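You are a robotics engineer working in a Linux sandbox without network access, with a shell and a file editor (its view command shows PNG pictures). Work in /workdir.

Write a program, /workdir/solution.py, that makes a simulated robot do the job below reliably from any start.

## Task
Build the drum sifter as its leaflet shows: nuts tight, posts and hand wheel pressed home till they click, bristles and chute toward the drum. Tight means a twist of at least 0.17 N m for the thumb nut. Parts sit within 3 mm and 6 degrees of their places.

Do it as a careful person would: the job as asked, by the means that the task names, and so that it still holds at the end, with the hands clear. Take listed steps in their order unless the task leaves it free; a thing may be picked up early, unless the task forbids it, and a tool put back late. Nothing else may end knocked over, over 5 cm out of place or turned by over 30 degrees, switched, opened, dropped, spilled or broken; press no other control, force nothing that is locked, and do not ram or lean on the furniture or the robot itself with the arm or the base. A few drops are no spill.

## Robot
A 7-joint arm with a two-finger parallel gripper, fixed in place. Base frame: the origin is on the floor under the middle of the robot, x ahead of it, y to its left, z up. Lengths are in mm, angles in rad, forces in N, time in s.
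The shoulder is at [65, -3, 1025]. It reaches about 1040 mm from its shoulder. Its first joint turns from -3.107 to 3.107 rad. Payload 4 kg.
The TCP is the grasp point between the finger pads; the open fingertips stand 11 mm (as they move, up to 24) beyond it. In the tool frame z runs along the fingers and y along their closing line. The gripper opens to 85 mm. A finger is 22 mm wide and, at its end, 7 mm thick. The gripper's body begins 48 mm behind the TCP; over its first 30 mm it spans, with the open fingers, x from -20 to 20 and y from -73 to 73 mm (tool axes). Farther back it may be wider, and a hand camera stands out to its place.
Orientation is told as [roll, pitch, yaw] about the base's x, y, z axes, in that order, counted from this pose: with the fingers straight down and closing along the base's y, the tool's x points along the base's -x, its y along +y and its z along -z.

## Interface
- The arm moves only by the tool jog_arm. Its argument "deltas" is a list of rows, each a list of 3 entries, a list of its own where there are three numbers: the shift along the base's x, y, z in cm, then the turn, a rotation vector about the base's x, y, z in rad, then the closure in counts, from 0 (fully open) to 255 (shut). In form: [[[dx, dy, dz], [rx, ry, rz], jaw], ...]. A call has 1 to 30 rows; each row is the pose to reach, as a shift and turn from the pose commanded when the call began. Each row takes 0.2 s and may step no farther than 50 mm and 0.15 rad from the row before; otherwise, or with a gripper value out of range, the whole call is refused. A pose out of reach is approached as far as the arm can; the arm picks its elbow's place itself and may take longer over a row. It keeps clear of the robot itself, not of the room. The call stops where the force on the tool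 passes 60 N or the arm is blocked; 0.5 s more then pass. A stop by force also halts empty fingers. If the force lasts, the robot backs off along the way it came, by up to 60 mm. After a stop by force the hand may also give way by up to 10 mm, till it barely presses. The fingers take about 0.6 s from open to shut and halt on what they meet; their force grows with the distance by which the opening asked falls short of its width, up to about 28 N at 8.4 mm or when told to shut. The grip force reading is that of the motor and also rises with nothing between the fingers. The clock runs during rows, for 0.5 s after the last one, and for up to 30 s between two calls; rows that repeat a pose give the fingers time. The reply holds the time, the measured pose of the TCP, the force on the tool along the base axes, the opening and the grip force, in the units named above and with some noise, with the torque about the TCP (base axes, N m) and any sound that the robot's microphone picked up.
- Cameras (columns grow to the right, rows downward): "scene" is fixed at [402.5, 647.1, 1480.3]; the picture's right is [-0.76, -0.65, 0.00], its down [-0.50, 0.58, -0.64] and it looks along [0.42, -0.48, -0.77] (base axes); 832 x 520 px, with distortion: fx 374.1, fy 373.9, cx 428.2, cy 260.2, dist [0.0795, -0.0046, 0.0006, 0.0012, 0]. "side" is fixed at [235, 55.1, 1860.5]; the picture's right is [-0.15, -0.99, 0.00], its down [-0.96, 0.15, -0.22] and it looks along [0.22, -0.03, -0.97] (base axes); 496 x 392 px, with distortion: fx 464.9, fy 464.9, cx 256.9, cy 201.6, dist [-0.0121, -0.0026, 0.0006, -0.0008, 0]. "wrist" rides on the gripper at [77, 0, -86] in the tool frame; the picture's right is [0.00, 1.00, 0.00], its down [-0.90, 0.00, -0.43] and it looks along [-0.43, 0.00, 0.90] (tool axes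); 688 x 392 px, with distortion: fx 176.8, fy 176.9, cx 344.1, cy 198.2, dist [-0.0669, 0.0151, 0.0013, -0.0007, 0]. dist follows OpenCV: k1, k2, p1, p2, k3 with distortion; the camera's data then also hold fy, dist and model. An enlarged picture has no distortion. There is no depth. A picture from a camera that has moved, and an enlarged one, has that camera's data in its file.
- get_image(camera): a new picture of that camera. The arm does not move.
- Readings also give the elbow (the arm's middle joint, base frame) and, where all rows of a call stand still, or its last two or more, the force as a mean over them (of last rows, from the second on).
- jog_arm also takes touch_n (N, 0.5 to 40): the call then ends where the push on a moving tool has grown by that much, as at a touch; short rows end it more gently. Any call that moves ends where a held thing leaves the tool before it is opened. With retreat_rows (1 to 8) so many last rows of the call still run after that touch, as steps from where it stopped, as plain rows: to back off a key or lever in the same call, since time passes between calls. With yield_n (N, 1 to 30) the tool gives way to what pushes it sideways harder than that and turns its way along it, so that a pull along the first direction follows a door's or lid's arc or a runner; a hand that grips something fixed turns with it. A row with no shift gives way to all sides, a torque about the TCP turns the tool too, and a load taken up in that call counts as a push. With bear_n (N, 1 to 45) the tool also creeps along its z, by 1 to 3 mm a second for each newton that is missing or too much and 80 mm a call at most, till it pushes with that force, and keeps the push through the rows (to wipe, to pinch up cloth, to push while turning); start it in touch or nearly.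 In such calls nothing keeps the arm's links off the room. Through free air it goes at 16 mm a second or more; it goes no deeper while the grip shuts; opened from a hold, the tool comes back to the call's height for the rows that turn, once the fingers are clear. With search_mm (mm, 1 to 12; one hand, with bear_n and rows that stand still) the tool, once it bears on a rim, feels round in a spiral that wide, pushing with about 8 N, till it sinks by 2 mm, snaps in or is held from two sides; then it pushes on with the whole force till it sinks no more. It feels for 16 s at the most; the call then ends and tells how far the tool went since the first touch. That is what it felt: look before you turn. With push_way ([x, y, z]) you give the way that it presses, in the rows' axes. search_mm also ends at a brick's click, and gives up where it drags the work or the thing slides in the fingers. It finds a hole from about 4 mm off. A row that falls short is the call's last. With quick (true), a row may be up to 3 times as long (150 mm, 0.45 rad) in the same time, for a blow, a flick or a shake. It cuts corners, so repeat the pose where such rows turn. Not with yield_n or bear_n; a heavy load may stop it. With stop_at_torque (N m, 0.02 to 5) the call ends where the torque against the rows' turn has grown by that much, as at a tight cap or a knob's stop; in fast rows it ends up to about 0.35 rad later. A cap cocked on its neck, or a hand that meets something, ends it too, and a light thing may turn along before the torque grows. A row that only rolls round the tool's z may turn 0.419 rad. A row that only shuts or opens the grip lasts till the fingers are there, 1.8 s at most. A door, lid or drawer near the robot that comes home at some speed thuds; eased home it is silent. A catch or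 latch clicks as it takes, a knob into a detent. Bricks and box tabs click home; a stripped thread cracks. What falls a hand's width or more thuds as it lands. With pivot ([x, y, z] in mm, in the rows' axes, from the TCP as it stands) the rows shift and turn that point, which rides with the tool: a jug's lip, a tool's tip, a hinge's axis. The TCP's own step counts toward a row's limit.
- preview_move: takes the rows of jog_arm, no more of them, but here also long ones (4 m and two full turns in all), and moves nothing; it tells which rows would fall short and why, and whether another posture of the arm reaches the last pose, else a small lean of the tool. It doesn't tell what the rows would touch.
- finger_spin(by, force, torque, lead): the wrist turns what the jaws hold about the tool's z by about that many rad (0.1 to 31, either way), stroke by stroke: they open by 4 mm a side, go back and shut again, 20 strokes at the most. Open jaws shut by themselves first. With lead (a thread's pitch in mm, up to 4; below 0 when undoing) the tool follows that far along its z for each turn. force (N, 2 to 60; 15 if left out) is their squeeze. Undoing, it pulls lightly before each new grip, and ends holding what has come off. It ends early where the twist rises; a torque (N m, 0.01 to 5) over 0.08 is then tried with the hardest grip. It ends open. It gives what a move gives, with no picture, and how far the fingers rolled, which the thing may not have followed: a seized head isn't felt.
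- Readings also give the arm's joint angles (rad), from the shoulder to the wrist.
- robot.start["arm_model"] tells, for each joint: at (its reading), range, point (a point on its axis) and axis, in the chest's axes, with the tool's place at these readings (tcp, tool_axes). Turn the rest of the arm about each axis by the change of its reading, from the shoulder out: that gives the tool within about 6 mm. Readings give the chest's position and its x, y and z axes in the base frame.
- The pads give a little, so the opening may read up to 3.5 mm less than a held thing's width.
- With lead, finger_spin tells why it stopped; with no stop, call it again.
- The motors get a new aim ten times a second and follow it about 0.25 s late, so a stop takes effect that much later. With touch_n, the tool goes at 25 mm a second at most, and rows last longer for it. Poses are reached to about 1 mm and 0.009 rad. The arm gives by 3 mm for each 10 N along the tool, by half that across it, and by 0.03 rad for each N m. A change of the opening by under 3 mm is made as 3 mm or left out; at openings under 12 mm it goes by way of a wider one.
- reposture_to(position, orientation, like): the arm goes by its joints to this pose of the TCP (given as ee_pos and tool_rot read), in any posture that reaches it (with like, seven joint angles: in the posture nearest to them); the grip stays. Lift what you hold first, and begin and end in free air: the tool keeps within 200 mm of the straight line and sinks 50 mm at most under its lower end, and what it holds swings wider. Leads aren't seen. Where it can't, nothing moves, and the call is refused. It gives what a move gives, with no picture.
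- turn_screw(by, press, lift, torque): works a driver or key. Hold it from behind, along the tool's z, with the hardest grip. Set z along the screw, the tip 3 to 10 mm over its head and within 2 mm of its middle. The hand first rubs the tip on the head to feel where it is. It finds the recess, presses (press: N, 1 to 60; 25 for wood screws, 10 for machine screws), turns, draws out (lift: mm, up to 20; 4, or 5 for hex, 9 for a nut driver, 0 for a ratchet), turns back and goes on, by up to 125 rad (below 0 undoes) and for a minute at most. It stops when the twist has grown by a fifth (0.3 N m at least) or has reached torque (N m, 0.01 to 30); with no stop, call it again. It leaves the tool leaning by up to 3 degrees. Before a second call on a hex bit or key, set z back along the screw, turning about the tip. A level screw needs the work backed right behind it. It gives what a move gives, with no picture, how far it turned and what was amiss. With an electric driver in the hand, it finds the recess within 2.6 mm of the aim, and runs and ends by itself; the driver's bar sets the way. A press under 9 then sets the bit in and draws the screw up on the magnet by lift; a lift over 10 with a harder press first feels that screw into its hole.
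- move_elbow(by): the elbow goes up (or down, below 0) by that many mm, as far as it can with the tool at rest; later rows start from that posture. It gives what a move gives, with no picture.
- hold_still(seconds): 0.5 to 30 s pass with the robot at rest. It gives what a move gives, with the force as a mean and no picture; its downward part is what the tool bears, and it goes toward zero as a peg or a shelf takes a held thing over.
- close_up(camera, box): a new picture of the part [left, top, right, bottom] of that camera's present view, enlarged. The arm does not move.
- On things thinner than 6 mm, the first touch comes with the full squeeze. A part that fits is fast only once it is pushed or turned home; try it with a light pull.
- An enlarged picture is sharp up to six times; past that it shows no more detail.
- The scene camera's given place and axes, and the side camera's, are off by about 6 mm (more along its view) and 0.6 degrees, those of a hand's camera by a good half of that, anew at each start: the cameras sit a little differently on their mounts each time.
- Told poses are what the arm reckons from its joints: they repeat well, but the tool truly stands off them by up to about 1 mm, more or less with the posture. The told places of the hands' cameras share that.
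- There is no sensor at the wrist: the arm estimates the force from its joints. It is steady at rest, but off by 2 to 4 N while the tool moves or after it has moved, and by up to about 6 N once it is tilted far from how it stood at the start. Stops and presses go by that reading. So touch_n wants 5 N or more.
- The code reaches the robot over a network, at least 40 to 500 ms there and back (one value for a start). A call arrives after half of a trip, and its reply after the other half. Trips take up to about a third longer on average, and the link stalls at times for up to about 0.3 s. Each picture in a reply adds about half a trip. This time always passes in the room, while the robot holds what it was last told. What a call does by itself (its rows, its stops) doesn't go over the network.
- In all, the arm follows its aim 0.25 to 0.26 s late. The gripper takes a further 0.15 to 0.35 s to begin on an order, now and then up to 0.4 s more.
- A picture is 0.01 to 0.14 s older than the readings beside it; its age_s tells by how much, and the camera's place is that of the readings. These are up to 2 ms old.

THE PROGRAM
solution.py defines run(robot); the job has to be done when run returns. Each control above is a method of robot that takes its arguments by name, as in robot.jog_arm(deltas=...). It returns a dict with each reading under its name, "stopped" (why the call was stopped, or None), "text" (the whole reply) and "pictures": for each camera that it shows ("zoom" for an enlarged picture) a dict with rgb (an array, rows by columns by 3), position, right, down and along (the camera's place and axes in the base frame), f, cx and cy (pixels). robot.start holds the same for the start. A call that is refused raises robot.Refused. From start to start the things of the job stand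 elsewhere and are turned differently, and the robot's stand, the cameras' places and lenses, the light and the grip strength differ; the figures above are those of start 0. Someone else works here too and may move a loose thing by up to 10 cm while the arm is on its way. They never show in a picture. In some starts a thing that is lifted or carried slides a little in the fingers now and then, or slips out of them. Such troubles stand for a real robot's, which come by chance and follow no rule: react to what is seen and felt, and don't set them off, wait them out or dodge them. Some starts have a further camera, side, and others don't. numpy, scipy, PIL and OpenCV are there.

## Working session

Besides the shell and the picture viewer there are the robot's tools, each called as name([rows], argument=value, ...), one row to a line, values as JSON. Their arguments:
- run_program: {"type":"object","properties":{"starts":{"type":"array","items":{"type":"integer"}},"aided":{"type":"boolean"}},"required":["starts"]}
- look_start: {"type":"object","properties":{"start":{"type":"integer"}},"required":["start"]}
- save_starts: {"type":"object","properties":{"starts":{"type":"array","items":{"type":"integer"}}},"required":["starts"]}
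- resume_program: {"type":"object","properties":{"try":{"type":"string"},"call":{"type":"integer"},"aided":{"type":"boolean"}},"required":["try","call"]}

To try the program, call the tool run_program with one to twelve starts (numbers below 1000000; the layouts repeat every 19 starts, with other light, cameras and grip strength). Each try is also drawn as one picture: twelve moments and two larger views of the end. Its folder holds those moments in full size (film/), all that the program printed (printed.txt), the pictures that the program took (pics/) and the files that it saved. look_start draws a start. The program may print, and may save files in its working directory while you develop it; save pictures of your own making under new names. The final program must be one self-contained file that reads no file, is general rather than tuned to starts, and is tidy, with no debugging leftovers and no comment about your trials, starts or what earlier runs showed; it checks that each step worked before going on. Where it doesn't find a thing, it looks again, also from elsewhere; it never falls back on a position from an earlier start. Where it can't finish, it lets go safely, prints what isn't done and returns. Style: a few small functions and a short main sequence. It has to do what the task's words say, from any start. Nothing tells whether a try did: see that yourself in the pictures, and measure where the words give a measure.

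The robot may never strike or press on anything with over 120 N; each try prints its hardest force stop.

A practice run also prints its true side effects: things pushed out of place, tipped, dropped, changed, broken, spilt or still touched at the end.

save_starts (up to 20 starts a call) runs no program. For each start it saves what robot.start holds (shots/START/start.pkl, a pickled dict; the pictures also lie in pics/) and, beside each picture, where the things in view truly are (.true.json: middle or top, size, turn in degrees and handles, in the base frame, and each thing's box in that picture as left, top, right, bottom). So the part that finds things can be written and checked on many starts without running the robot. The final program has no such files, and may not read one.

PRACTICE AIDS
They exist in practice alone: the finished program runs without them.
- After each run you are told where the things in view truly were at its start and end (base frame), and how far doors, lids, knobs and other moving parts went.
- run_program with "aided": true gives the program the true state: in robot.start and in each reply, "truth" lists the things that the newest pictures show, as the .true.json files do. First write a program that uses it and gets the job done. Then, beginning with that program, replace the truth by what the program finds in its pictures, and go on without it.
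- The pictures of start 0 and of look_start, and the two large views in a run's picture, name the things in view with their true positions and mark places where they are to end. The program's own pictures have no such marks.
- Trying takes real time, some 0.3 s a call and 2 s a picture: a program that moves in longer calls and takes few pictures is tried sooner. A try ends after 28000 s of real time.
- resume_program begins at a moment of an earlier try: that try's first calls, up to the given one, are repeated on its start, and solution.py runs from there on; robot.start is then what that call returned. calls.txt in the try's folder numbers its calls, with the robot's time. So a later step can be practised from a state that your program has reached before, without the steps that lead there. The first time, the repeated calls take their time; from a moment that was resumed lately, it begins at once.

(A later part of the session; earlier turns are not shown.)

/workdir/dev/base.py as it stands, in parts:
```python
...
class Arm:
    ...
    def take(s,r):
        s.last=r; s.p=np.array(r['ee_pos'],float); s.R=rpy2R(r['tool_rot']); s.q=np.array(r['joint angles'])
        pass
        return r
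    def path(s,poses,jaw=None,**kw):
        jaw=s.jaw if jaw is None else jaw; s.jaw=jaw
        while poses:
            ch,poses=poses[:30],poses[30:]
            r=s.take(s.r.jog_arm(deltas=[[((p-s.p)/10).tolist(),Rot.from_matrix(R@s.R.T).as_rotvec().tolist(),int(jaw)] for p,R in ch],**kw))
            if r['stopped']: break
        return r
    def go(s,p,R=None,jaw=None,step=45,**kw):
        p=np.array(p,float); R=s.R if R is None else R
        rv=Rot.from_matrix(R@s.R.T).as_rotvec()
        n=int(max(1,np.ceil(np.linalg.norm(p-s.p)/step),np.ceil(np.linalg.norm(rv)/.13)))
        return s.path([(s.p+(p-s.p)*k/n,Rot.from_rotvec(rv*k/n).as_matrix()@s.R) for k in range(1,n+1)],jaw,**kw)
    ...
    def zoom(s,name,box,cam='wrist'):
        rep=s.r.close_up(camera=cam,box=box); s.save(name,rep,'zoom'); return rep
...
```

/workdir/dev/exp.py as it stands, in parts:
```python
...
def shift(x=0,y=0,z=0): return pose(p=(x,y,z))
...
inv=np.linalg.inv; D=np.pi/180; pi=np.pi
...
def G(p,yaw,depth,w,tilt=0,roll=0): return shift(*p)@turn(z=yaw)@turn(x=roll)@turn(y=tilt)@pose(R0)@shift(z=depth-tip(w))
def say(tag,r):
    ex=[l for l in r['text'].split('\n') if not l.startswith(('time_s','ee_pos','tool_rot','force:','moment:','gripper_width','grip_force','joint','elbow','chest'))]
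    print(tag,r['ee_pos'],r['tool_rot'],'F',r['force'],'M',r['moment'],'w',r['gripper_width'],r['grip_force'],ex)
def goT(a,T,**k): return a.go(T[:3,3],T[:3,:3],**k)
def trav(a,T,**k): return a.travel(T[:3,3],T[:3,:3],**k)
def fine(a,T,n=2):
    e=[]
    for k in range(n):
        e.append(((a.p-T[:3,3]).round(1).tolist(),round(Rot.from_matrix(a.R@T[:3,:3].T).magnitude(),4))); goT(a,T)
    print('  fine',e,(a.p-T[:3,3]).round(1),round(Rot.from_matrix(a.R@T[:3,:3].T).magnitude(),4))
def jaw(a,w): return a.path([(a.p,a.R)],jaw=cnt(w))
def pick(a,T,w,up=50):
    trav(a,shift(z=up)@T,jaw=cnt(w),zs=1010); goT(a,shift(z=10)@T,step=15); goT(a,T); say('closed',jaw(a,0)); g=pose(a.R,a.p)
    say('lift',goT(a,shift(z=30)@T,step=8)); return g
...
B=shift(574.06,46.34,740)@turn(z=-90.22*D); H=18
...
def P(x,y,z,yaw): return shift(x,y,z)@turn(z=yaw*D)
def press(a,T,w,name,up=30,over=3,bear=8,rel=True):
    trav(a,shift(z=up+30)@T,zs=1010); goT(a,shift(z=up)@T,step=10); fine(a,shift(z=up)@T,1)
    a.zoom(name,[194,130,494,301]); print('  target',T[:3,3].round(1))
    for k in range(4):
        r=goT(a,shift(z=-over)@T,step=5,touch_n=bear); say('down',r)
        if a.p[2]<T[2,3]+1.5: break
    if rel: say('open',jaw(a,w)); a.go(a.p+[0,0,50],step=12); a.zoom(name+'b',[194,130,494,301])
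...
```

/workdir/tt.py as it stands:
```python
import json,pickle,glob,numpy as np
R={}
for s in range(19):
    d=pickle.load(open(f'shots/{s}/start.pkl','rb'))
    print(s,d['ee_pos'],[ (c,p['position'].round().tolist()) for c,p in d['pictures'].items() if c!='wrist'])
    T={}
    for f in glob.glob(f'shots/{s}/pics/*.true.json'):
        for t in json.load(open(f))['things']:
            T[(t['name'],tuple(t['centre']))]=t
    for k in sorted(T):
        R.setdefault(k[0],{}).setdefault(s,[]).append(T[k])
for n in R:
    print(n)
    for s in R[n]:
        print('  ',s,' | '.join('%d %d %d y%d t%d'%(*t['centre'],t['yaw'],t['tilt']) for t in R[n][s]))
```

```bash
cd /workdir; python3 tt.py; ls runs/00[4-9]* runs/010* | head -200; nproc; free -g
```

```text
0 [270.4, 372.0, 990.1] [('scene', [402.0, 647.0, 1480.0]), ('side', [235.0, 55.0, 1860.0])]
1 [133.3, 439.5, 1017.4] [('scene', [399.0, 648.0, 1479.0]), ('side', [41.0, 178.0, 2215.0])]
2 [276.7, 386.4, 1008.4] [('scene', [401.0, -496.0, 1481.0]), ('side', [29.0, 347.0, 1868.0])]
3 [435.9, 175.4, 995.2] [('scene', [224.0, -648.0, 1320.0]), ('side', [222.0, 218.0, 1910.0])]
4 [267.8, 359.8, 1058.6] [('scene', [399.0, 647.0, 1319.0]), ('side', [245.0, 398.0, 1786.0])]
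5 [483.6, 249.0, 1055.0] [('scene', [52.0, 498.0, 1480.0]), ('side', [311.0, -336.0, 1859.0])]
6 [162.5, 429.8, 1057.1] [('scene', [398.0, -646.0, 1482.0]), ('side', [248.0, 228.0, 1835.0])]
7 [234.8, 378.4, 1085.1] [('scene', [402.0, -496.0, 1480.0]), ('side', [204.0, -138.0, 1880.0])]
8 [459.3, 26.4, 1032.0] [('scene', [399.0, 498.0, 1479.0]), ('side', [458.0, 507.0, 2173.0])]
9 [469.8, 43.4, 1089.0] [('scene', [54.0, 498.0, 1321.0]), ('side', [772.0, 236.0, 1864.0])]
10 [473.1, -41.2, 1035.8] [('scene', [222.0, 647.0, 1480.0]), ('side', [816.0, 275.0, 1829.0])]
11 [520.1, 55.9, 988.2] [('scene', [51.0, 496.0, 1320.0]), ('side', [90.0, 76.0, 2223.0])]
12 [278.5, 415.4, 1044.2] [('scene', [54.0, -498.0, 1321.0]), ('side', [220.0, 101.0, 1853.0])]
13 [510.9, 23.4, 1032.8] [('scene', [400.0, 646.0, 1320.0]), ('side', [711.0, 194.0, 1834.0])]
14 [535.3, 55.6, 1020.3] [('scene', [401.0, 647.0, 1480.0]), ('side', [725.0, 493.0, 2158.0])]
15 [273.3, 355.6, 1029.1] [('scene', [400.0, 497.0, 1319.0]), ('side', [478.0, 164.0, 1896.0])]
16 [75.0, 453.7, 992.0] [('scene', [53.0, 651.0, 1320.0]), ('side', [297.0, 136.0, 1879.0])]
17 [366.1, 371.0, 1008.5] [('scene', [400.0, -498.0, 1479.0]), ('side', [122.0, -360.0, 2164.0])]
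18 [122.5, 443.1, 1071.8] [('scene', [398.0, 648.0, 1479.0]), ('side', [548.0, 594.0, 1885.0])]
axle keeper
   0 506 329 755 y-12 t0 | 724 336 746 y101 t0
   1 535 647 746 y139 t0 | 643 657 746 y-109 t0
   2 224 809 746 y-109 t0 | 327 766 746 y85 t0
   3 420 579 746 y1 t0 | 606 384 755 y-157 t0
   4 487 380 755 y171 t0 | 710 462 746 y-157 t0
   5 443 332 755 y72 t0 | 590 459 746 y-63 t0
   6 390 526 746 y-90 t0 | 440 298 755 y2 t0
   7 409 529 746 y-119 t0 | 447 396 755 y-85 t0
   8 574 262 749 y81 t90 | 695 438 746 y-12 t0
   9 426 510 755 y130 t0 | 532 345 755 y106 t0
   10 455 573 746 y67 t0 | 493 470 755 y-125 t0
   11 562 512 746 y-70 t0 | 756 380 746 y114 t0
   12 446 383 755 y74 t0 | 588 354 755 y83 t0
   13 528 453 746 y-80 t0 | 675 298 746 y167 t0
   14 532 593 746 y121 t0 | 688 365 746 y-176 t0
   15 542 371 755 y-85 t0 | 651 510 746 y-2 t0
   16 215 808 746 y153 t0 | 306 620 755 y-135 t0
   17 569 279 755 y-119 t0 | 695 477 746 y-17 t0
   18 213 857 746 y-24 t0 | 276 654 755 y-167 t0
drum brush
   0 552 -206 758 y-90 t0
   1 457 -55 756 y92 t19
   2 626 161 758 y163 t7
   3 559 -103 758 y-88 t0
   4 552 -101 758 y-90 t0
   5 497 -278 758 y-91 t0
   6 510 -152 758 y-88 t0
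   7 716 -340 749 y169 t0
   8 757 -236 749 y166 t0
   9 768 -204 749 y-18 t0
   10 530 -153 758 y92 t0
   11 544 -202 758 y-90 t0
   12 483 -100 758 y-91 t0
   13 502 -206 758 y-90 t0
   14 556 -134 758 y-95 t0
   15 502 -156 758 y-90 t0
   16 603 221 758 y145 t0
   17 533 -227 758 y-98 t0
   18 517 221 758 y-46 t0
drum stand
   0 605 355 799 y-90 t0 | 605 405 799 y-90 t0
   1 555 505 799 y-90 t0 | 555 555 799 y-90 t0
   2 141 714 799 y-45 t0 | 177 679 799 y-45 t0
   3 605 455 799 y-90 t0 | 605 505 799 y-90 t0
   4 604 439 799 y-93 t0 | 606 488 799 y-93 t0
   5 541 292 799 y-93 t0 | 544 341 799 y-93 t0
   6 555 405 799 y-90 t0 | 555 455 799 y-90 t0
   7 555 405 799 y-90 t0 | 555 455 799 y-90 t0
   8 555 405 799 y-90 t0 | 555 455 799 y-90 t0
   9 547 518 799 y-88 t0 | 548 468 799 y-88 t0
   10 625 444 799 y-92 t0 | 627 494 799 y-92 t0
   11 605 355 799 y-90 t0 | 605 405 799 y-90 t0
   12 541 519 799 y-85 t0 | 546 469 799 y-85 t0
   13 555 355 799 y-90 t0 | 555 405 799 y-90 t0
   14 589 521 799 y-87 t0 | 592 471 799 y-87 t0
   15 532 471 799 y-85 t0 | 537 421 799 y-85 t0
   16 218 716 799 y-43 t0 | 254 681 799 y-43 t0
   17 605 355 799 y-90 t0 | 605 405 799 y-90 t0
   18 141 714 799 y-45 t0 | 177 679 799 y-45 t0
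feed hopper
   0 405 331 784 y-8 t12
   1 330 437 787 y8 t0
   2 67 480 787 y44 t0
   3 397 402 787 y-2 t0
   4 375 431 787 y14 t0
   5 284 306 784 y-157 t11
   6 278 364 763 y-65 t31
   7 302 356 762 y2 t33
   8 317 392 787 y5 t0
   9 287 460 784 y150 t11
   10 348 441 784 y-155 t11
   11 387 305 787 y0 t0
   12 332 444 787 y-8 t0
   13 327 349 787 y16 t0
   14 408 567 761 y-168 t29
   15 337 355 787 y0 t0
   16 110 526 787 y45 t0
   17 391 311 787 y4 t0
   18 58 489 787 y45 t0
hand wheel
   0 563 -371 752 y-48 t0
   1 715 -75 752 y180 t0
   2 738 388 752 y168 t0
   3 747 -289 752 y38 t0
   4 820 -162 752 y172 t0
   5 684 -182 752 y102 t0
   6 451 -276 752 y143 t0
   7 760 -195 752 y165 t0
   8 544 -114 761 y54 t0
   9 561 -264 752 y24 t0
   10 776 -148 752 y-12 t0
   11 760 -363 752 y-48 t0
   12 464 -261 752 y175 t0
   13 753 -288 752 y-108 t0
   14 528 -252 761 y25 t0
   15 516 -301 753 y164 t2
   16 707 129 752 y94 t0
   17 685 -360 752 y3 t0
   18 704 371 752 y110 t0
long catch pan
   0 416 143 755 y-88 t0
   1 360 275 755 y-90 t0
   2 173 364 755 y-148 t0
   3 384 230 755 y128 t0
   4 404 204 755 y-89 t0
   5 356 91 755 y173 t0
   6 350 176 755 y-97 t0
   7 364 189 755 y-86 t0
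   8 333 160 755 y-89 t0
   9 326 218 755 y-89 t0
   10 414 204 755 y-92 t0
   11 387 159 755 y3 t0
   12 350 228 755 y-11 t0
   13 341 145 755 y85 t0
   14 402 251 755 y8 t0
   15 351 151 755 y-171 t0
   16 266 362 755 y-111 t0
   17 387 114 755 y-59 t0
   18 190 372 755 y-41 t0
mesh drum
   0 376 -233 802 y176 t90
   1 356 -77 802 y180 t90
   2 436 102 802 y-144 t90
   3 376 -145 802 y180 t90
   4 375 -143 802 y-179 t90
   5 344 -281 802 y-176 t90
   6 310 -184 802 y-179 t90
   7 349 -195 802 y178 t90
   8 309 -181 802 y-179 t90
   9 333 -141 802 y-175 t90
   10 380 -111 802 y-173 t90
   11 390 -231 802 y172 t90
   12 341 -132 802 y-172 t90
   13 324 -211 802 y179 t90
   14 383 -118 802 y-171 t90
   15 351 -174 802 y179 t90
   16 486 124 802 y-142 t90
   17 374 -238 802 y-180 t90
   18 436 86 802 y-139 t90
metal post
   0 658 -205 824 y-90 t0 | 658 -155 824 y-90 t0
   1 608 -55 824 y-90 t0 | 608 -5 824 y-90 t0
   2 552 338 824 y-43 t0 | 589 304 824 y-43 t0
   3 663 -48 824 y-88 t0 | 665 -98 824 y-88 t0
   4 658 -99 824 y-90 t0 | 658 -49 824 y-90 t0
   5 603 -279 824 y-91 t0 | 603 -229 824 y-91 t0
   6 614 -98 824 y-88 t0 | 616 -148 824 y-88 t0
   7 608 -155 824 y-90 t0 | 608 -105 824 y-90 t0
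   8 605 -154 824 y-92 t0 | 606 -104 824 y-92 t0
   9 584 -102 824 y-89 t0 | 584 -52 824 y-89 t0
   10 645 -147 824 y-99 t0 | 653 -97 824 y-99 t0
   11 650 -202 824 y-90 t0 | 650 -152 824 y-90 t0
   12 589 -102 824 y-91 t0 | 590 -52 824 y-91 t0
   13 608 -205 824 y-90 t0 | 608 -155 824 y-90 t0
   14 662 -143 824 y-95 t0 | 666 -93 824 y-95 t0
   15 608 -155 824 y-90 t0 | 608 -105 824 y-90 t0
   16 646 356 824 y-45 t0 | 681 320 824 y-45 t0
   17 658 -205 824 y-90 t0 | 658 -155 824 y-90 t0
   18 558 331 824 y-46 t0 | 593 295 824 y-46 t0
short catch pan
   0 380 -1 755 y108 t0
   1 371 136 755 y-178 t0
   2 298 292 755 y-39 t0
   3 392 93 755 y-97 t0
   4 389 82 755 y-89 t0
   5 365 -56 755 y-76 t0
   6 346 42 755 y-98 t0
   7 317 34 755 y120 t0
   8 326 42 755 y-79 t0
   9 336 87 755 y-116 t0
   10 405 95 755 y-90 t0
   11 402 -3 755 y-80 t0
   12 346 91 755 y-105 t0
   13 325 28 755 y-89 t0
   14 379 135 755 y-103 t0
   15 339 25 755 y-91 t0
   16 344 270 755 y-47 t0
   17 391 -37 755 y-98 t0
   18 272 277 755 y-40 t0
thumb nut
   0 430 452 747 y-25 t0 | 509 398 756 y-110 t0 | 730 419 747 y61 t0 | 767 241 747 y94 t0
   1 396 383 750 y157 t50 | 423 457 756 y36 t0 | 486 442 756 y-122 t0 | 737 504 747 y-140 t0
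   2 -30 583 747 y3 t0 | 26 725 747 y150 t0 | 119 562 756 y111 t0 | 204 252 747 y165 t0
   3 328 399 747 y114 t0 | 534 449 756 y81 t0 | 725 418 747 y113 t0 | 784 458 747 y146 t0
   4 457 532 751 y28 t90 | 526 452 756 y-27 t0 | 549 394 756 y-128 t0 | 625 552 747 y-124 t0
   5 363 444 747 y130 t0 | 489 414 747 y161 t0 | 502 463 747 y-130 t0 | 708 423 747 y137 t0
   6 337 481 747 y-166 t0 | 641 222 747 y70 t0 | 655 351 747 y-143 t0 | 687 402 747 y-128 t0
   7 510 297 756 y170 t0 | 641 334 747 y-133 t0 | 644 32 747 y113 t0 | 698 351 747 y1 t0
   8 334 527 747 y140 t0 | 421 427 756 y110 t0 | 570 322 756 y-148 t0 | 664 507 747 y1 t0
   9 399 315 747 y103 t0 | 476 646 747 y-84 t0 | 578 626 747 y1 t0 | 702 412 747 y-136 t0
   10 330 313 747 y-59 t0 | 693 607 747 y-96 t0 | 699 231 747 y14 t0 | 784 390 747 y106 t0
   11 320 277 747 y-35 t0 | 384 449 747 y159 t0 | 448 322 747 y114 t0 | 477 444 751 y7 t90
   12 395 611 747 y-164 t0 | 508 588 747 y6 t0 | 665 381 747 y-77 t0 | 722 429 747 y-152 t0
   13 494 250 756 y146 t0 | 643 99 747 y-88 t0 | 665 382 747 y47 t0 | 753 396 747 y-80 t0
   14 478 423 756 y-22 t0 | 532 422 756 y-84 t0 | 695 191 747 y73 t0 | 771 423 747 y100 t0
   15 340 463 747 y-155 t0 | 647 345 747 y-161 t0 | 703 424 747 y141 t0 | 742 360 747 y-159 t0
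   16 27 512 747 y-84 t0 | 39 690 747 y-119 t0 | 179 575 756 y-109 t0 | 233 597 756 y139 t0
   17 322 298 747 y32 t0 | 425 464 747 y69 t0 | 517 490 747 y155 t0 | 733 290 747 y-107 t0
   18 40 414 747 y14 t0 | 98 532 747 y141 t0 | 107 634 756 y134 t0 | 235 569 756 y128 t0
runs/004_start0:
base0.pkl
base0.png
base1.pkl
base1.png
base2.pkl
base2.png
base3.pkl
base3.png
brush0.pkl
brush0.png
brush1.pkl
brush1.png
calls.txt
drum0.pkl
drum0.png
drum1.pkl
drum1.png
drum2.pkl
drum2.png
drum3.pkl
drum3.png
film
film.png
hop0.pkl
hop0.png
hop1.pkl
hop1.png
hop2.pkl
hop2.png
hop3.pkl
hop3.png
keep0.pkl
keep0.png
l1.pkl
l1.png
l2.pkl
l2.png
l3.pkl
l3.png
leaf.pkl
leaf.png
nut0.pkl
nut0.png
pan0.pkl
pan0.png
pan1.pkl
pan1.png
pics
post0.pkl
post0.png
post1.pkl
post1.png
printed.txt
solution.py
stand0.pkl
stand0.png
stand1.pkl
stand1.png
stand2.pkl
stand2.png
wheel0.pkl
wheel0.png
wheel1.pkl
wheel1.png

runs/005_start0:
base0.pkl
base0.png
base1.pkl
base1.png
base2.pkl
base2.png
base3.pkl
base3.png
base4.pkl
base4.png
base5.pkl
base5.png
base6.pkl
base6.png
base7.pkl
base7.png
brush0.pkl
brush0.png
brush1.pkl
brush1.png
calls.txt
drum0.pkl
drum0.png
drum1.pkl
drum1.png
drum2.pkl
drum2.png
drum3.pkl
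drum3.png
drum4.pkl
drum4.png
drum5.pkl
drum5.png
film
film.png
hop0.pkl
hop0.png
hop1.pkl
hop1.png
hop2.pkl
hop2.png
hop3.pkl
hop3.png
hop4.pkl
hop4.png
jaw100.pkl
jaw100.png
jaw180.pkl
jaw180.png
jaw255.pkl
jaw255.png
jaws100.pkl
jaws100.png
jaws180.pkl
jaws180.png
jaws255.pkl
jaws255.png
keep0.pkl
keep0.png
nut1.pkl
nut1.png
open.pkl
open.png
openz.pkl
openz.png
pan0.pkl
pan0.png
pan1.pkl
pan1.png
pan2.pkl
pan2.png
pics
post1.pkl
post1.png
printed.txt
solution.py
stand1.pkl
stand1.png
stand2.pkl
stand2.png
wheel0.pkl
wheel0.png
wheel1.pkl
wheel1.png

runs/006_start4:
calls.txt
film
film.png
pics
printed.txt
solution.py

runs/007_start16:
b0.pkl
b0.png
calls.txt
f0.pkl
f0.png
f150.pkl
f150.png
f255.pkl
f255.png
film
film.png
pics
printed.txt
s0.pkl
s0.png
s255.pkl
s255.png
solution.py

runs/008_start0:
calls.txt
drum.pkl
drum.png
drum2.pkl
drum2.png
drum2b.pkl
drum2b.png
drums.pkl
drums.png
film
film.png
long.pkl
long.png
longb.pkl
longb.png
pics
printed.txt
short.pkl
short.png
2
               total        used        free      shared  buff/cache   available
Mem:               3           0           3           0           0           3
Swap:              0           0           0
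```

View /workdir/start0/pics/000_scene.png

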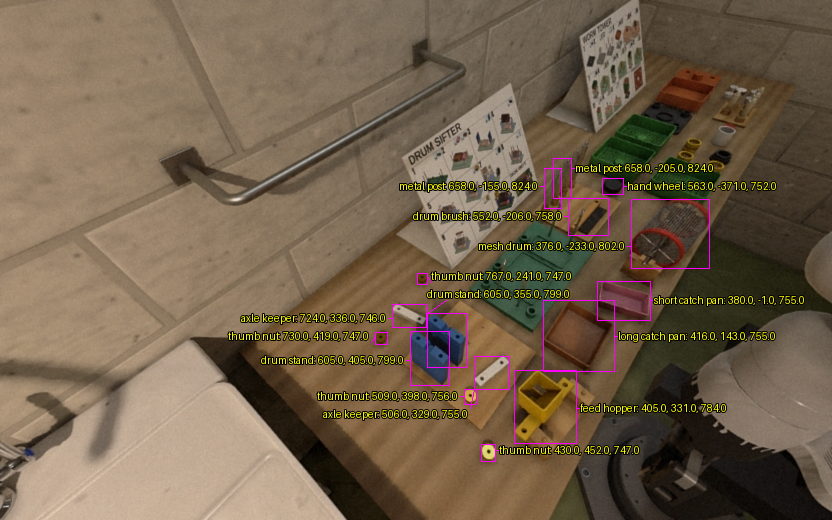

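View /workdir/runs/010_start0/film.png

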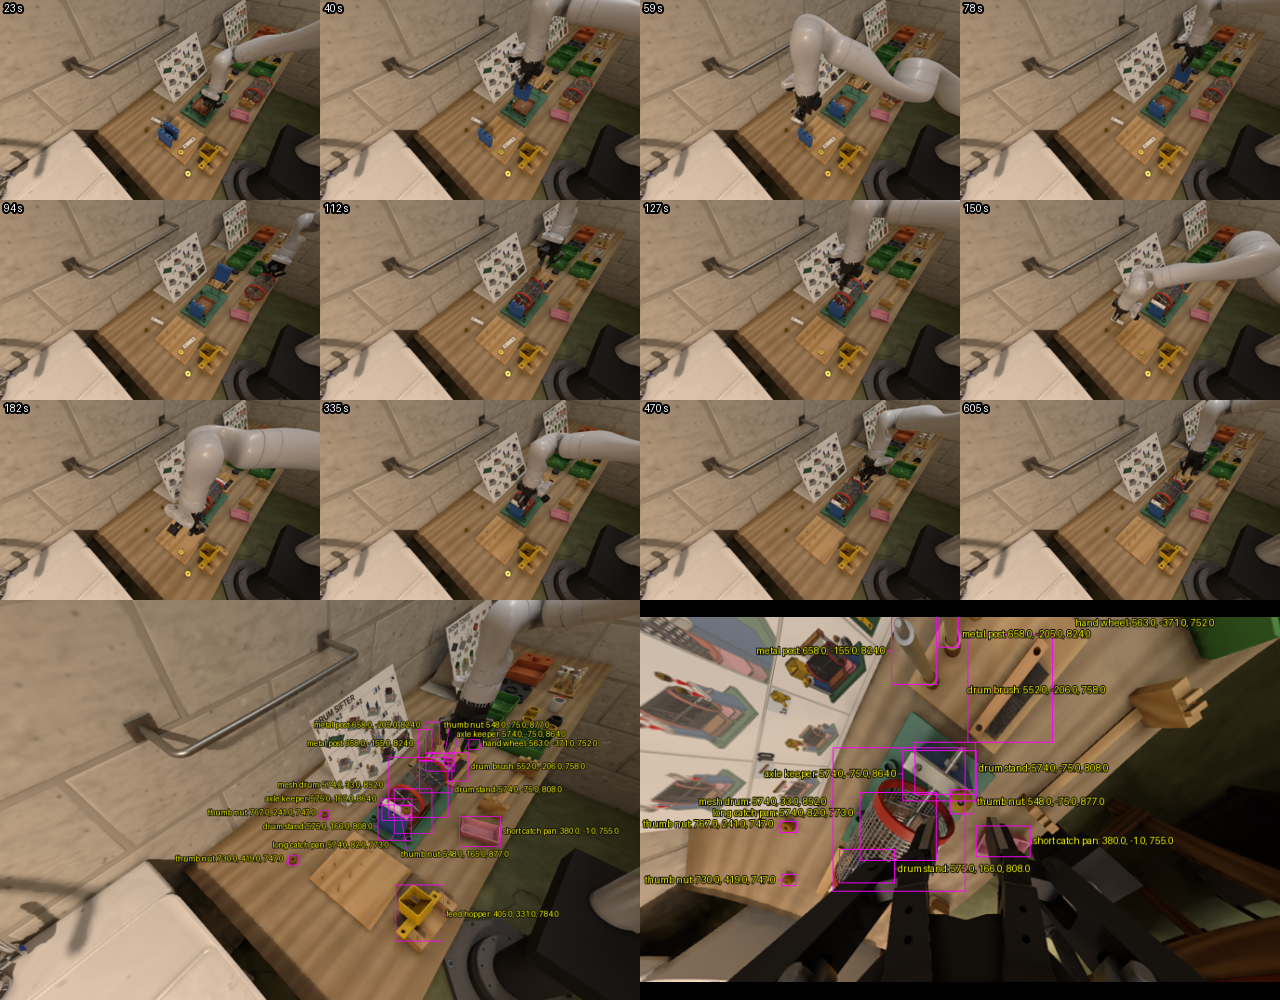

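```bash
cd /workdir; tail -25 solution.py; cat runs/010_start0/printed.txt | cut -c1-330 | head -120; tail -5 runs/010_start0/calls.txt | cut -c1-200
```

```text
    trav(a,shift(z=up+30)@T,zs=1010); goT(a,shift(z=up)@T,step=10); fine(a,shift(z=up)@T,1)
    a.zoom(name,[194,130,494,301]); print('  target',T[:3,3].round(1))
    for k in range(4):
        r=goT(a,shift(z=-over)@T,step=5,touch_n=bear); say('down',r)
        if a.p[2]<T[2,3]+1.5: break
    if rel: say('open',jaw(a,w)); a.go(a.p+[0,0,50],step=12); a.zoom(name+'b',[194,130,494,301])
def xf(a,P,Q,g,w,name,**k):
    t=pick(a,P@g,w); press(a,Q@inv(P)@t,w,name,**k)
def run(robot):
    a=Arm(robot)
    xf(a,P(604.8,356.6,749,-90),B@shift(-120,0,H),G((0,0,100),-pi/2,32,18),36,'stand1',up=135)
    xf(a,P(604.8,406.6,749,-90),B@shift(120,0,H),G((0,0,100),-pi/2,32,18),36,'stand2',up=135)
    Pd=P(376.53,-219.9,803,-94.03)
    t=pick(a,Pd@G((90.5,0,0),0,13,8,tilt=.1),28)
    press(a,B@shift(0,0,H+94)@inv(Pd)@t,28,'drum2',up=30)
    xf(a,P(505.7,330.7,749,-11.9),B@shift(-120,0,H+100),G((0,0,12),-pi/2,10,18),36,'keep1',up=35)
    xf(a,P(724,337.6,740,101),B@shift(120,0,H+100),G((0,0,12),pi/2,10,18,tilt=-.35)if 0 else G((0,0,12),-pi/2,8,18,tilt=-.35),36,'keep2',up=35)
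    for (x,y,z),(u,v) in [((508.6,399.4,749),(-120,-27)),((430,453.5,740),(120,-27))]:
        t=pick(a,P(x,y,z,0)@G((0,0,15),-pi/2,10,22),36)
        T=B@shift(u,v,142.5)@turn(z=0)@inv(P(x,y,z,0))@t
        press(a,T,36,f'nut{u}',up=10,over=6,bear=5,rel=False)
        for k in range(3):
            r=a.take(robot.finger_spin(by=31,force=20,torque=.25,lead=1)); say('spin',r); a.zoom(f'nut{u}s{k}',[244,170,444,284])
            if r['stopped']: break
        a.jaw=cnt(36); a.go(a.p+[0,0,50],step=12); a.zoom(f'nut{u}b',[244,130,444,244])
closed [604.7, 356.2, 841.5] [-0.002, 0.002, -3.138] F [2.0, -1.2, -0.2] M [0.26, 0.47, 0.0] w 17.9 28.0 ['mean force: [1.84, -0.92, -0.25]']
lift [605.4, 356.6, 871.0] [0.005, -0.005, 3.137] F [1.6, 0.6, -2.7] M [-0.09, 0.3, 0.01] w 17.9 27.3 []
  fine [([0.5, 0.6, 0.1], 0.0048)] [-0.2  0.2  0.1] 0.004
  target [574.4 165.9 850.5]
down [574.9, 166.3, 882.5] [-0.006, -0.002, -3.14] F [0.1, -0.3, 0.2] M [0.15, 0.0, 0.16] w 0.0 21.2 ["stopped in row 23: the force on the tool changed by as much as was asked; the commanded pose now lies on the row's line, as far along as the tool got"]
down [574.8, 166.3, 882.5] [-0.006, -0.002, -3.14] F [0.9, -0.7, -0.6] M [0.22, 0.18, 0.08] w 0.0 21.4 ["stopped in row 3: the force on the tool changed by as much as was asked; the commanded pose now lies on the row's line, as far along as the tool got"]
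down [574.7, 166.3, 882.5] [-0.006, -0.002, -3.14] F [1.0, -0.9, -0.4] M [0.26, 0.14, 0.09] w 0.0 21.5 ["stopped in row 3: the force on the tool changed by as much as was asked; the commanded pose now lies on the row's line, as far along as the tool got"]
down [574.7, 166.3, 882.5] [-0.006, -0.002, -3.14] F [1.2, -0.7, -0.5] M [0.3, 0.26, -0.04] w 0.0 20.9 ["stopped in row 3: the force on the tool changed by as much as was asked; the commanded pose now lies on the row's line, as far along as the tool got"]
open [574.6, 166.3, 882.5] [0.0, 0.003, -3.14] F [1.3, -0.6, -1.2] M [0.32, 0.28, -0.13] w 36.0 0.0 ['mean force: [1.25, -0.72, -0.94]']
bad q [ 0.64  1.16  0.    0.   -0.    1.98 -0.64]
closed [604.7, 405.9, 842.0] [-0.003, -0.003, 3.141] F [3.0, -1.6, 0.2] M [0.11, 0.47, 0.2] w 17.9 27.9 ['mean force: [2.9, -1.41, 0.09]']
lift [605.7, 407.2, 871.2] [0.004, 0.003, 3.141] F [2.4, 0.4, -1.4] M [0.13, 0.3, -0.08] w 17.9 27.7 []
  fine [([0.2, 0.7, -1.7], 0.0043)] [-0.1 -0.5  0.8] 0.0043
  target [573.5 -74.4 851. ]
down [573.6, -74.8, 966.2] [0.0, -0.002, 3.14] F [1.4, -0.2, 0.9] M [0.06, 0.29, 0.17] w 17.9 28.2 ["stopped in row 7: the force on the tool changed by as much as was asked; the commanded pose now lies on the row's line, as far along as the tool got"]
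down [573.7, -74.8, 966.2] [0.0, -0.002, 3.14] F [1.4, -0.1, 1.0] M [0.16, 0.27, 0.23] w 17.9 28.0 ["stopped in row 3: the force on the tool changed by as much as was asked; the commanded pose now lies on the row's line, as far along as the tool got"]
down [573.7, -75.0, 966.2] [0.0, -0.002, 3.14] F [1.5, 0.3, 0.6] M [0.05, 0.38, 0.12] w 17.9 27.8 ["stopped in row 3: the force on the tool changed by as much as was asked; the commanded pose now lies on the row's line, as far along as the tool got"]
down [573.7, -75.0, 966.2] [0.0, -0.002, 3.14] F [0.9, 0.3, 1.0] M [0.14, 0.23, 0.11] w 17.9 27.7 ["stopped in row 3: the force on the tool changed by as much as was asked; the commanded pose now lies on the row's line, as far along as the tool got"]
open [573.6, -75.1, 966.2] [-0.002, -0.002, 3.14] F [0.9, 0.2, 0.4] M [0.13, 0.2, 0.11] w 36.5 0.0 ['mean force: [0.95, 0.22, 0.45]']
closed [370.1, -312.2, 814.7] [0.002, 0.101, -1.641] F [1.4, -0.1, 0.5] M [0.01, 0.28, 0.23] w 7.7 27.6 ['mean force: [1.22, 0.03, 0.34]']
lift [370.0, -311.2, 844.7] [0.002, 0.093, -1.64] F [0.8, -0.1, -2.4] M [-0.25, 0.21, -0.16] w 7.7 27.3 []
  fine [([-1.1, -0.7, -0.8], 0.0041)] [0.9 0.1 0.8] 0.0073
  target [573.8 -46.2 863.7]
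down [573.6, -46.1, 865.6] [0.009, 0.112, -1.576] F [2.1, -1.2, -2.1] M [0.16, 0.34, 0.18] w 7.7 27.9 ["stopped in row 7: the force on the tool changed by as much as was asked; the commanded pose now lies on the row's line, as far along as the tool got"]
down [574.0, -46.2, 865.5] [0.003, 0.103, -1.571] F [2.9, -1.4, -1.3] M [0.27, 0.47, 0.1] w 7.7 27.6 ["stopped in row 1: the force on the tool changed by as much as was asked; the commanded pose now lies on the row's line, as far along as the tool got"]
down [574.6, -45.9, 865.5] [0.005, 0.101, -1.573] F [1.9, -1.8, 6.1] M [0.56, 0.37, 0.26] w 7.7 28.5 []
down [574.4, -45.9, 865.8] [0.008, 0.101, -1.571] F [2.1, -1.5, -1.4] M [0.4, 0.48, 0.3] w 7.7 27.7 ["stopped in row 1: the force on the tool changed by as much as was asked; the commanded pose now lies on the row's line, as far along as the tool got"]
open [574.6, -45.9, 865.9] [0.003, 0.094, -1.573] F [1.6, -1.7, 0.2] M [0.2, 0.16, 0.12] w 28.0 0.0 ['mean force: [1.71, -1.6, -0.12]']
closed [506.3, 330.8, 775.2] [-0.005, 0.002, -1.78] F [0.7, -0.9, 1.6] M [0.2, 0.08, -0.01] w 17.9 28.2 ['mean force: [0.5, -0.81, 1.54]']
lift [505.6, 330.7, 806.6] [0.002, -0.002, -1.771] F [2.3, -0.6, -1.3] M [0.18, 0.2, -0.06] w 17.9 27.6 []
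  fine [([-0.0, -0.8, -0.5], 0.0029)] [0.8 0.1 1.1] 0.005
  target [574.7 165.8 884.2]
down [574.8, 165.7, 894.4] [-0.007, 0.002, 3.136] F [1.2, 0.7, 1.3] M [0.11, 0.18, 0.22] w 17.9 27.8 ["stopped in row 8: the force on the tool changed by as much as was asked; the commanded pose now lies on the row's line, as far along as the tool got"]
down [574.8, 165.6, 894.4] [-0.007, 0.002, 3.136] F [1.5, -0.3, 0.8] M [0.23, 0.1, 0.04] w 17.9 27.7 ["stopped in row 3: the force on the tool changed by as much as was asked; the commanded pose now lies on the row's line, as far along as the tool got"]
down [574.7, 165.8, 894.5] [-0.007, 0.002, 3.136] F [1.5, -1.1, -0.4] M [0.33, 0.08, 0.01] w 17.9 27.7 ["stopped in row 3: the force on the tool changed by as much as was asked; the commanded pose now lies on the row's line, as far along as the tool got"]
down [574.5, 165.8, 893.6] [0.0, 0.007, 3.136] F [0.5, -0.7, -0.5] M [0.3, 0.08, -0.08] w 17.9 27.4 ["stopped in row 3: the force on the tool changed by as much as was asked; the commanded pose now lies on the row's line, as far along as the tool got"]
open [574.5, 165.8, 893.9] [0.0, 0.007, 3.136] F [0.6, -0.8, -0.3] M [0.31, 0.11, -0.09] w 36.0 0.1 ['mean force: [0.59, -0.7, -0.34]']
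closed [718.5, 337.1, 768.2] [-0.005, -0.349, 0.192] F [0.2, 0.2, 1.9] M [0.33, -0.02, 0.14] w 17.9 27.9 ['mean force: [0.29, -0.48, 1.15]']
lift [718.6, 335.6, 796.9] [0.001, -0.346, 0.19] F [1.1, -1.2, 0.4] M [0.26, 0.23, 0.0] w 17.9 28.5 []
  fine [([0.0, -0.3, -1.0], 0.002)] [ 0.2 -0.3  1. ] 0.0029
  target [579.1 -74.2 886.2]
down [579.5, -74.1, 898.3] [-0.006, -0.34, 3.138] F [3.3, 0.0, -0.1] M [0.01, 0.41, 0.11] w 17.9 27.9 ["stopped in row 7: the force on the tool changed by as much as was asked; the commanded pose now lies on the row's line, as far along as the tool got"]
down [579.9, -74.1, 897.8] [-0.005, -0.354, 3.138] F [2.0, -0.5, -0.6] M [0.03, 0.28, -0.03] w 17.9 27.6 ["stopped in row 3: the force on the tool changed by as much as was asked; the commanded pose now lies on the row's line, as far along as the tool got"]
down [579.9, -74.1, 897.8] [-0.006, -0.353, 3.138] F [2.0, -0.5, -0.2] M [-0.01, 0.28, -0.11] w 17.9 27.6 ["stopped in row 3: the force on the tool changed by as much as was asked; the commanded pose now lies on the row's line, as far along as the tool got"]
down [579.9, -74.1, 897.8] [-0.006, -0.353, 3.138] F [2.8, -0.6, -1.1] M [0.14, 0.39, 0.1] w 17.9 27.9 ["stopped in row 3: the force on the tool changed by as much as was asked; the commanded pose now lies on the row's line, as far along as the tool got"]
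open [579.9, -74.1, 897.8] [-0.006, -0.353, 3.138] F [2.4, -0.5, -1.6] M [0.15, 0.37, 0.1] w 36.0 0.0 ['mean force: [2.5, -0.55, -1.51]']
closed [508.6, 399.6, 777.1] [0.002, -0.002, -1.572] F [1.8, -0.6, 0.6] M [0.03, 0.3, 0.03] w 21.1 28.2 ['mean force: [1.69, -0.63, 0.65]']
lift [508.3, 399.4, 808.4] [0.004, -0.002, -1.572] F [2.7, -1.0, -0.9] M [0.26, 0.38, 0.08] w 21.1 28.1 []
  fine [([-0.3, -0.5, -1.3], 0.0089)] [-0.3 -0.1  0. ] 0.008
  target [547.7 166.4 910.6]
down [548.4, 166.6, 913.0] [0.007, 0.004, 3.136] F [1.1, -1.2, 0.9] M [0.0, 0.09, 0.0] w 21.1 27.7 ["stopped in row 4: the force on the tool changed by as much as was asked; the commanded pose now lies on the row's line, as far along as the tool got"]
down [548.6, 165.6, 906.6] [0.003, 0.0, 3.136] F [2.1, -1.8, 1.6] M [0.0, -0.04, 0.06] w 21.1 28.2 ["stopped in row 2: the force on the tool changed by as much as was asked; the commanded pose now lies on the row's line, as far along as the tool got"]
spin [547.9, 165.9, 902.4] [0.004, 0.002, -0.004] F [2.3, -1.0, 0.0] M [0.2, 0.32, 0.01] w 32.3 0.0 ['mean force: [1.35, -1.13, -0.02]', 'fingers rolled: 15.708', 'strokes: 6']
spin [546.4, 165.9, 897.5] [0.005, -0.01, -0.009] F [0.4, -1.5, -0.7] M [0.42, -0.03, 0.1] w 33.3 0.0 ['mean force: [1.07, -1.9, -1.33]', 'fingers rolled: 15.708', 'strokes: 6']
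spin [547.6, 165.7, 895.6] [-0.007, 0.001, 2.766] F [1.3, -1.6, 0.2] M [0.25, 0.28, -0.06] w 32.3 0.2 ['mean force: [1.16, -1.66, 0.19]', 'fingers rolled: 6.51', 'strokes: 5', 'stopped: the twist at the wrist rose to the torque asked for']
closed [430.4, 453.0, 769.5] [-0.002, 0.002, -1.571] F [1.5, -0.4, -0.1] M [0.32, -0.01, -0.06] w 21.6 27.3 ['mean force: [1.44, -0.38, -0.13]']
lift [429.6, 453.8, 798.6] [0.005, -0.003, -1.571] F [1.1, -0.7, -1.3] M [0.31, 0.05, 0.02] w 21.6 27.8 []
  fine [([0.4, 0.2, -0.3], 0.0086)] [-0.5 -0.   0.9] 0.0071
  target [546.1 -74.  912. ]
down [546.2, -73.9, 911.3] [0.004, 0.001, -3.142] F [1.5, -1.2, -0.1] M [0.09, 0.17, 0.25] w 21.6 28.0 ["stopped in row 4: the force on the tool changed by as much as was asked; the commanded pose now lies on the row's line, as far along as the tool got"]
spin [547.9, -74.2, 906.1] [-0.014, -0.007, -0.537] F [0.8, -0.8, -0.6] M [0.21, -0.06, 0.03] w 32.3 0.1 ['mean force: [0.86, -0.72, -1.09]', 'fingers rolled: 16.232', 'strokes: 6']
spin [548.6, -73.5, 901.1] [-0.023, 0.005, -0.555] F [0.8, 0.0, 0.1] M [0.17, 0.06, -0.14] w 32.3 0.1 ['mean force: [0.18, -0.45, -0.85]', 'fingers rolled: 15.708', 'strokes: 6']
spin [547.9, -73.6, 898.7] [0.014, 0.01, 2.222] F [1.9, -0.6, -0.7] M [-0.06, 0.21, 0.1] w 32.3 0.1 ['mean force: [1.88, -0.55, -0.72]', 'fingers rolled: 9.652', 'strokes: 6', 'stopped: the twist at the wrist rose to the torque asked for']
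155 542.1 s close_up
156 602.7 s finger_spin
157 603.0 s close_up
158 604.8 s jog_arm
159 605.0 s close_up
```

```bash
cd /workdir; python3 dev/mont.py 'runs/004*' 2 leaf l1 l2 l3; cat dev/mont.py
```

```text
import sys,cv2,numpy as np,glob,os
# mont.py dir cols [flip] names...
d=sys.argv[1]; cols=int(sys.argv[2]); names=sys.argv[3:]
flip=names[0]=='flip'
if flip: names=names[1:]
d=sorted(glob.glob(d))[-1]
ims=[]
for n in names:
  for f in sorted(glob.glob(f'{d}/{n}.png')):
    im=cv2.imread(f)
    if flip: im=im[::-1,::-1].copy()
    k=min(688/im.shape[1],392/im.shape[0]); im=cv2.resize(im,None,fx=k,fy=k) if abs(k-1)>.02 else im
    o=np.zeros((392,688,3),np.uint8); o[:min(392,im.shape[0]),:min(688,im.shape[1])]=im[:392,:688]
    cv2.putText(o,os.path.basename(f)[:-4],(4,16),0,.55,(255,255,0),1); ims.append(o)
while len(ims)%cols: ims.append(np.zeros_like(ims[0]))
cv2.imwrite('/workdir/pics/a.png',np.vstack([np.hstack(ims[i:i+cols]) for i in range(0,len(ims),cols)]))
```

View /workdir/pics/a.png

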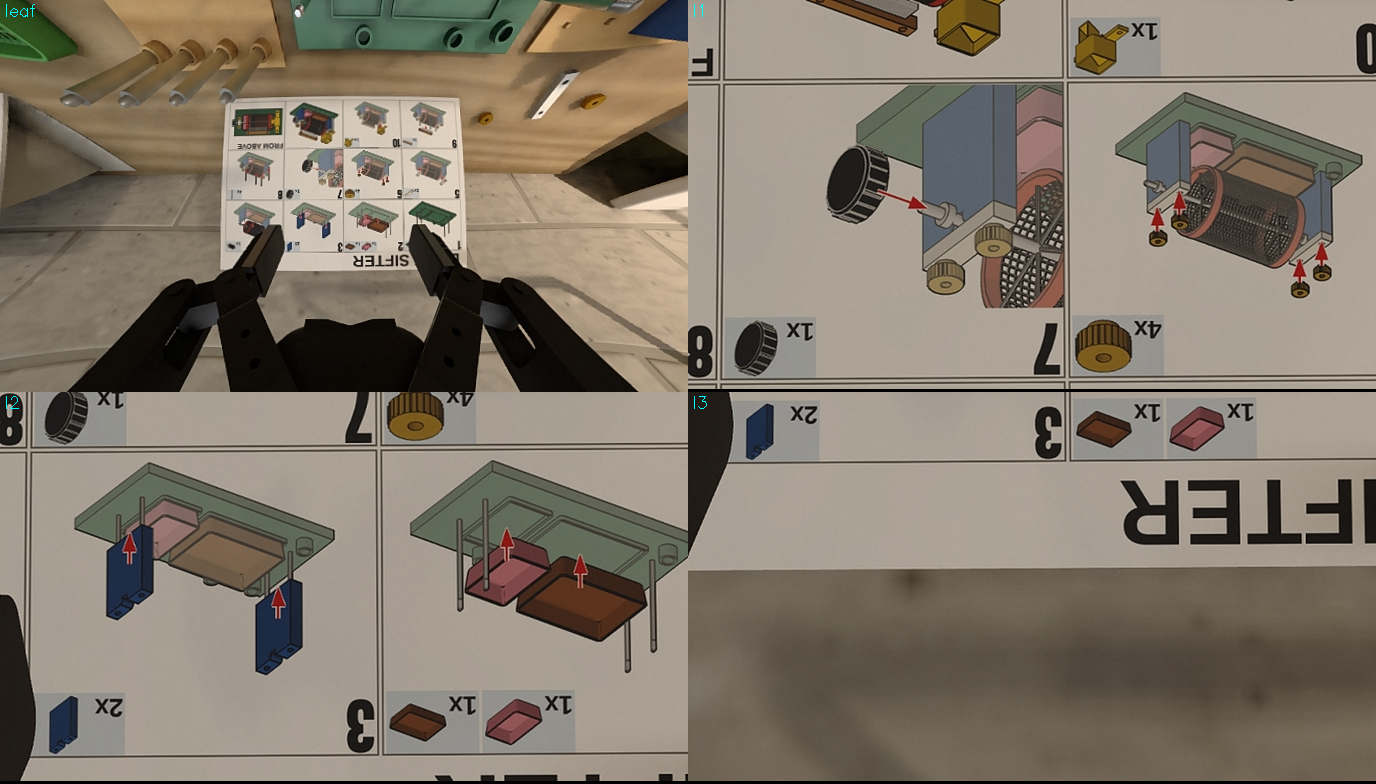

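```bash
cd /workdir; sed -n 1,110p runs/010_start0/calls.txt | tr '\n' ';' | cut -c1-3000
```

```text
1 0.9 s jog_arm;2 4.0 s jog_arm;3 5.9 s jog_arm;4 7.2 s jog_arm;5 8.2 s jog_arm;6 9.5 s jog_arm;7 11.1 s jog_arm;8 12.8 s jog_arm;9 14.4 s jog_arm;10 15.9 s jog_arm;11 17.4 s jog_arm;12 18.4 s jog_arm;13 19.3 s jog_arm;14 19.5 s close_up;15 21.2 s jog_arm;16 23.0 s jog_arm;17 24.7 s jog_arm;18 26.3 s jog_arm;19 29.6 s jog_arm;20 31.1 s jog_arm;21 32.5 s jog_arm;22 33.4 s jog_arm;23 34.9 s jog_arm;24 36.5 s jog_arm;25 38.2 s jog_arm;26 40.1 s jog_arm;27 41.4 s jog_arm;28 42.3 s jog_arm;29 42.6 s close_up;30 48.2 s jog_arm;31 49.5 s jog_arm;32 50.7 s jog_arm;33 52.0 s jog_arm;34 53.3 s jog_arm;35 55.1 s jog_arm;36 55.3 s close_up;37 56.5 s jog_arm;38 59.2 s jog_arm;39 61.0 s jog_arm;40 62.3 s jog_arm;41 63.3 s jog_arm;42 64.6 s jog_arm;43 66.1 s jog_arm;44 68.3 s jog_arm;45 71.9 s jog_arm;46 73.3 s jog_arm;47 74.2 s jog_arm;48 74.5 s close_up;49 76.7 s jog_arm;50 77.9 s jog_arm;51 79.2 s jog_arm;52 80.5 s jog_arm;53 81.9 s jog_arm;54 83.6 s jog_arm;55 83.9 s close_up;56 87.1 s jog_arm;57 88.7 s jog_arm;58 90.0 s jog_arm;59 90.9 s jog_arm;60 92.2 s jog_arm;61 93.8 s jog_arm;62 95.3 s jog_arm;63 97.6 s jog_arm;64 98.8 s jog_arm;65 100.3 s jog_arm;66 101.2 s jog_arm;67 101.4 s close_up;68 104.0 s jog_arm;69 105.3 s jog_arm;70 106.2 s jog_arm;71 107.6 s jog_arm;72 108.9 s jog_arm;73 110.6 s jog_arm;74 110.9 s close_up;75 112.3 s jog_arm;76 115.2 s jog_arm;77 117.0 s jog_arm;78 118.3 s jog_arm;79 119.2 s jog_arm;80 120.7 s jog_arm;81 122.2 s jog_arm;82 124.0 s jog_arm;83 126.9 s jog_arm;84 128.2 s jog_arm;85 129.8 s jog_arm;86 130.7 s jog_arm;87 131.0 s close_up;88 133.4 s jog_arm;89 134.9 s jog_arm;90 136.2 s jog_arm;91 137.5 s jog_arm;92 138.8 s jog_arm;93 140.5 s jog_arm;94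 140.8 s close_up;95 142.1 s jog_arm;96 148.3 s jog_arm;97 150.2 s jog_arm;98 151.5 s jog_arm;99 152.5 s jog_arm;100 154.0 s jog_arm;101 155.6 s jog_arm;102 157.3 s jog_arm;103 163.4 s jog_arm;104 164.7 s jog_arm;105 166.2 s jog_arm;106 167.2 s jog_arm;107 167.4 s close_up;108 169.8 s jog_arm;109 171.2 s jog_arm;110 172.5 s jog_arm;
```

```bash
cd /workdir; cat > dev/run.py <<'EOF'
def run(robot):
    a=Arm(robot); a.jaw=255; t=time.time()
    say('start',a.take(robot.hold_still(seconds=.5)))
    a.zoom('caught',[244,130,444,244])
    say('search',a.path([(a.p,a.R)]*3,bear_n=10,search_mm=3)); print(time.time()-t,a.last['time_s'])
    say('down',a.go([a.p[0],a.p[1],848],step=5,touch_n=10)); print(time.time()-t,a.last['time_s'])
    say('open',jaw(a,36)); a.go(a.p+[0,0,50],step=12); a.zoom('stand2b',[194,130,494,301])
    Pd=P(376.53,-219.9,803,-94.03)
    t=pick(a,Pd@G((90.5,0,0),0,13,8,tilt=.1),28)
    press(a,B@shift(0,0,H+94)@inv(Pd)@t,28,'drum2',up=30)
    for PP,Q,g,name in [(P(505.7,330.7,749,-11.9),B@shift(-120,0,H+100),G((0,0,12),-pi/2,10,18),'keep1'),(P(724,337.6,740,101),B@shift(120,0,H+100),G((0,0,12),-pi/2,8,18,tilt=-.35),'keep2')]:
        t=pick(a,PP@g,36); T=Q@inv(PP)@t
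        trav(a,shift(z=60)@T,zs=1010); goT(a,shift(z=30)@T,step=10); fine(a,shift(z=30)@T,1); a.zoom(name,[244,130,444,244])
        print(T[:3,3]); say('down',goT(a,shift(z=-3)@T,step=5,touch_n=8)); a.zoom(name+'c',[244,130,444,244])
        if a.p[2]>T[2,3]+3:
            say('search',a.path([(a.p,a.R)]*3,bear_n=10,search_mm=3,push_way=[0,0,-1]))
        say('open',jaw(a,36)); a.go(a.p+[0,0,50],step=12); a.zoom(name+'b',[244,130,444,244])
EOF
cat dev/base.py dev/exp.py dev/run.py > solution.py
```

```text
(no output)
```

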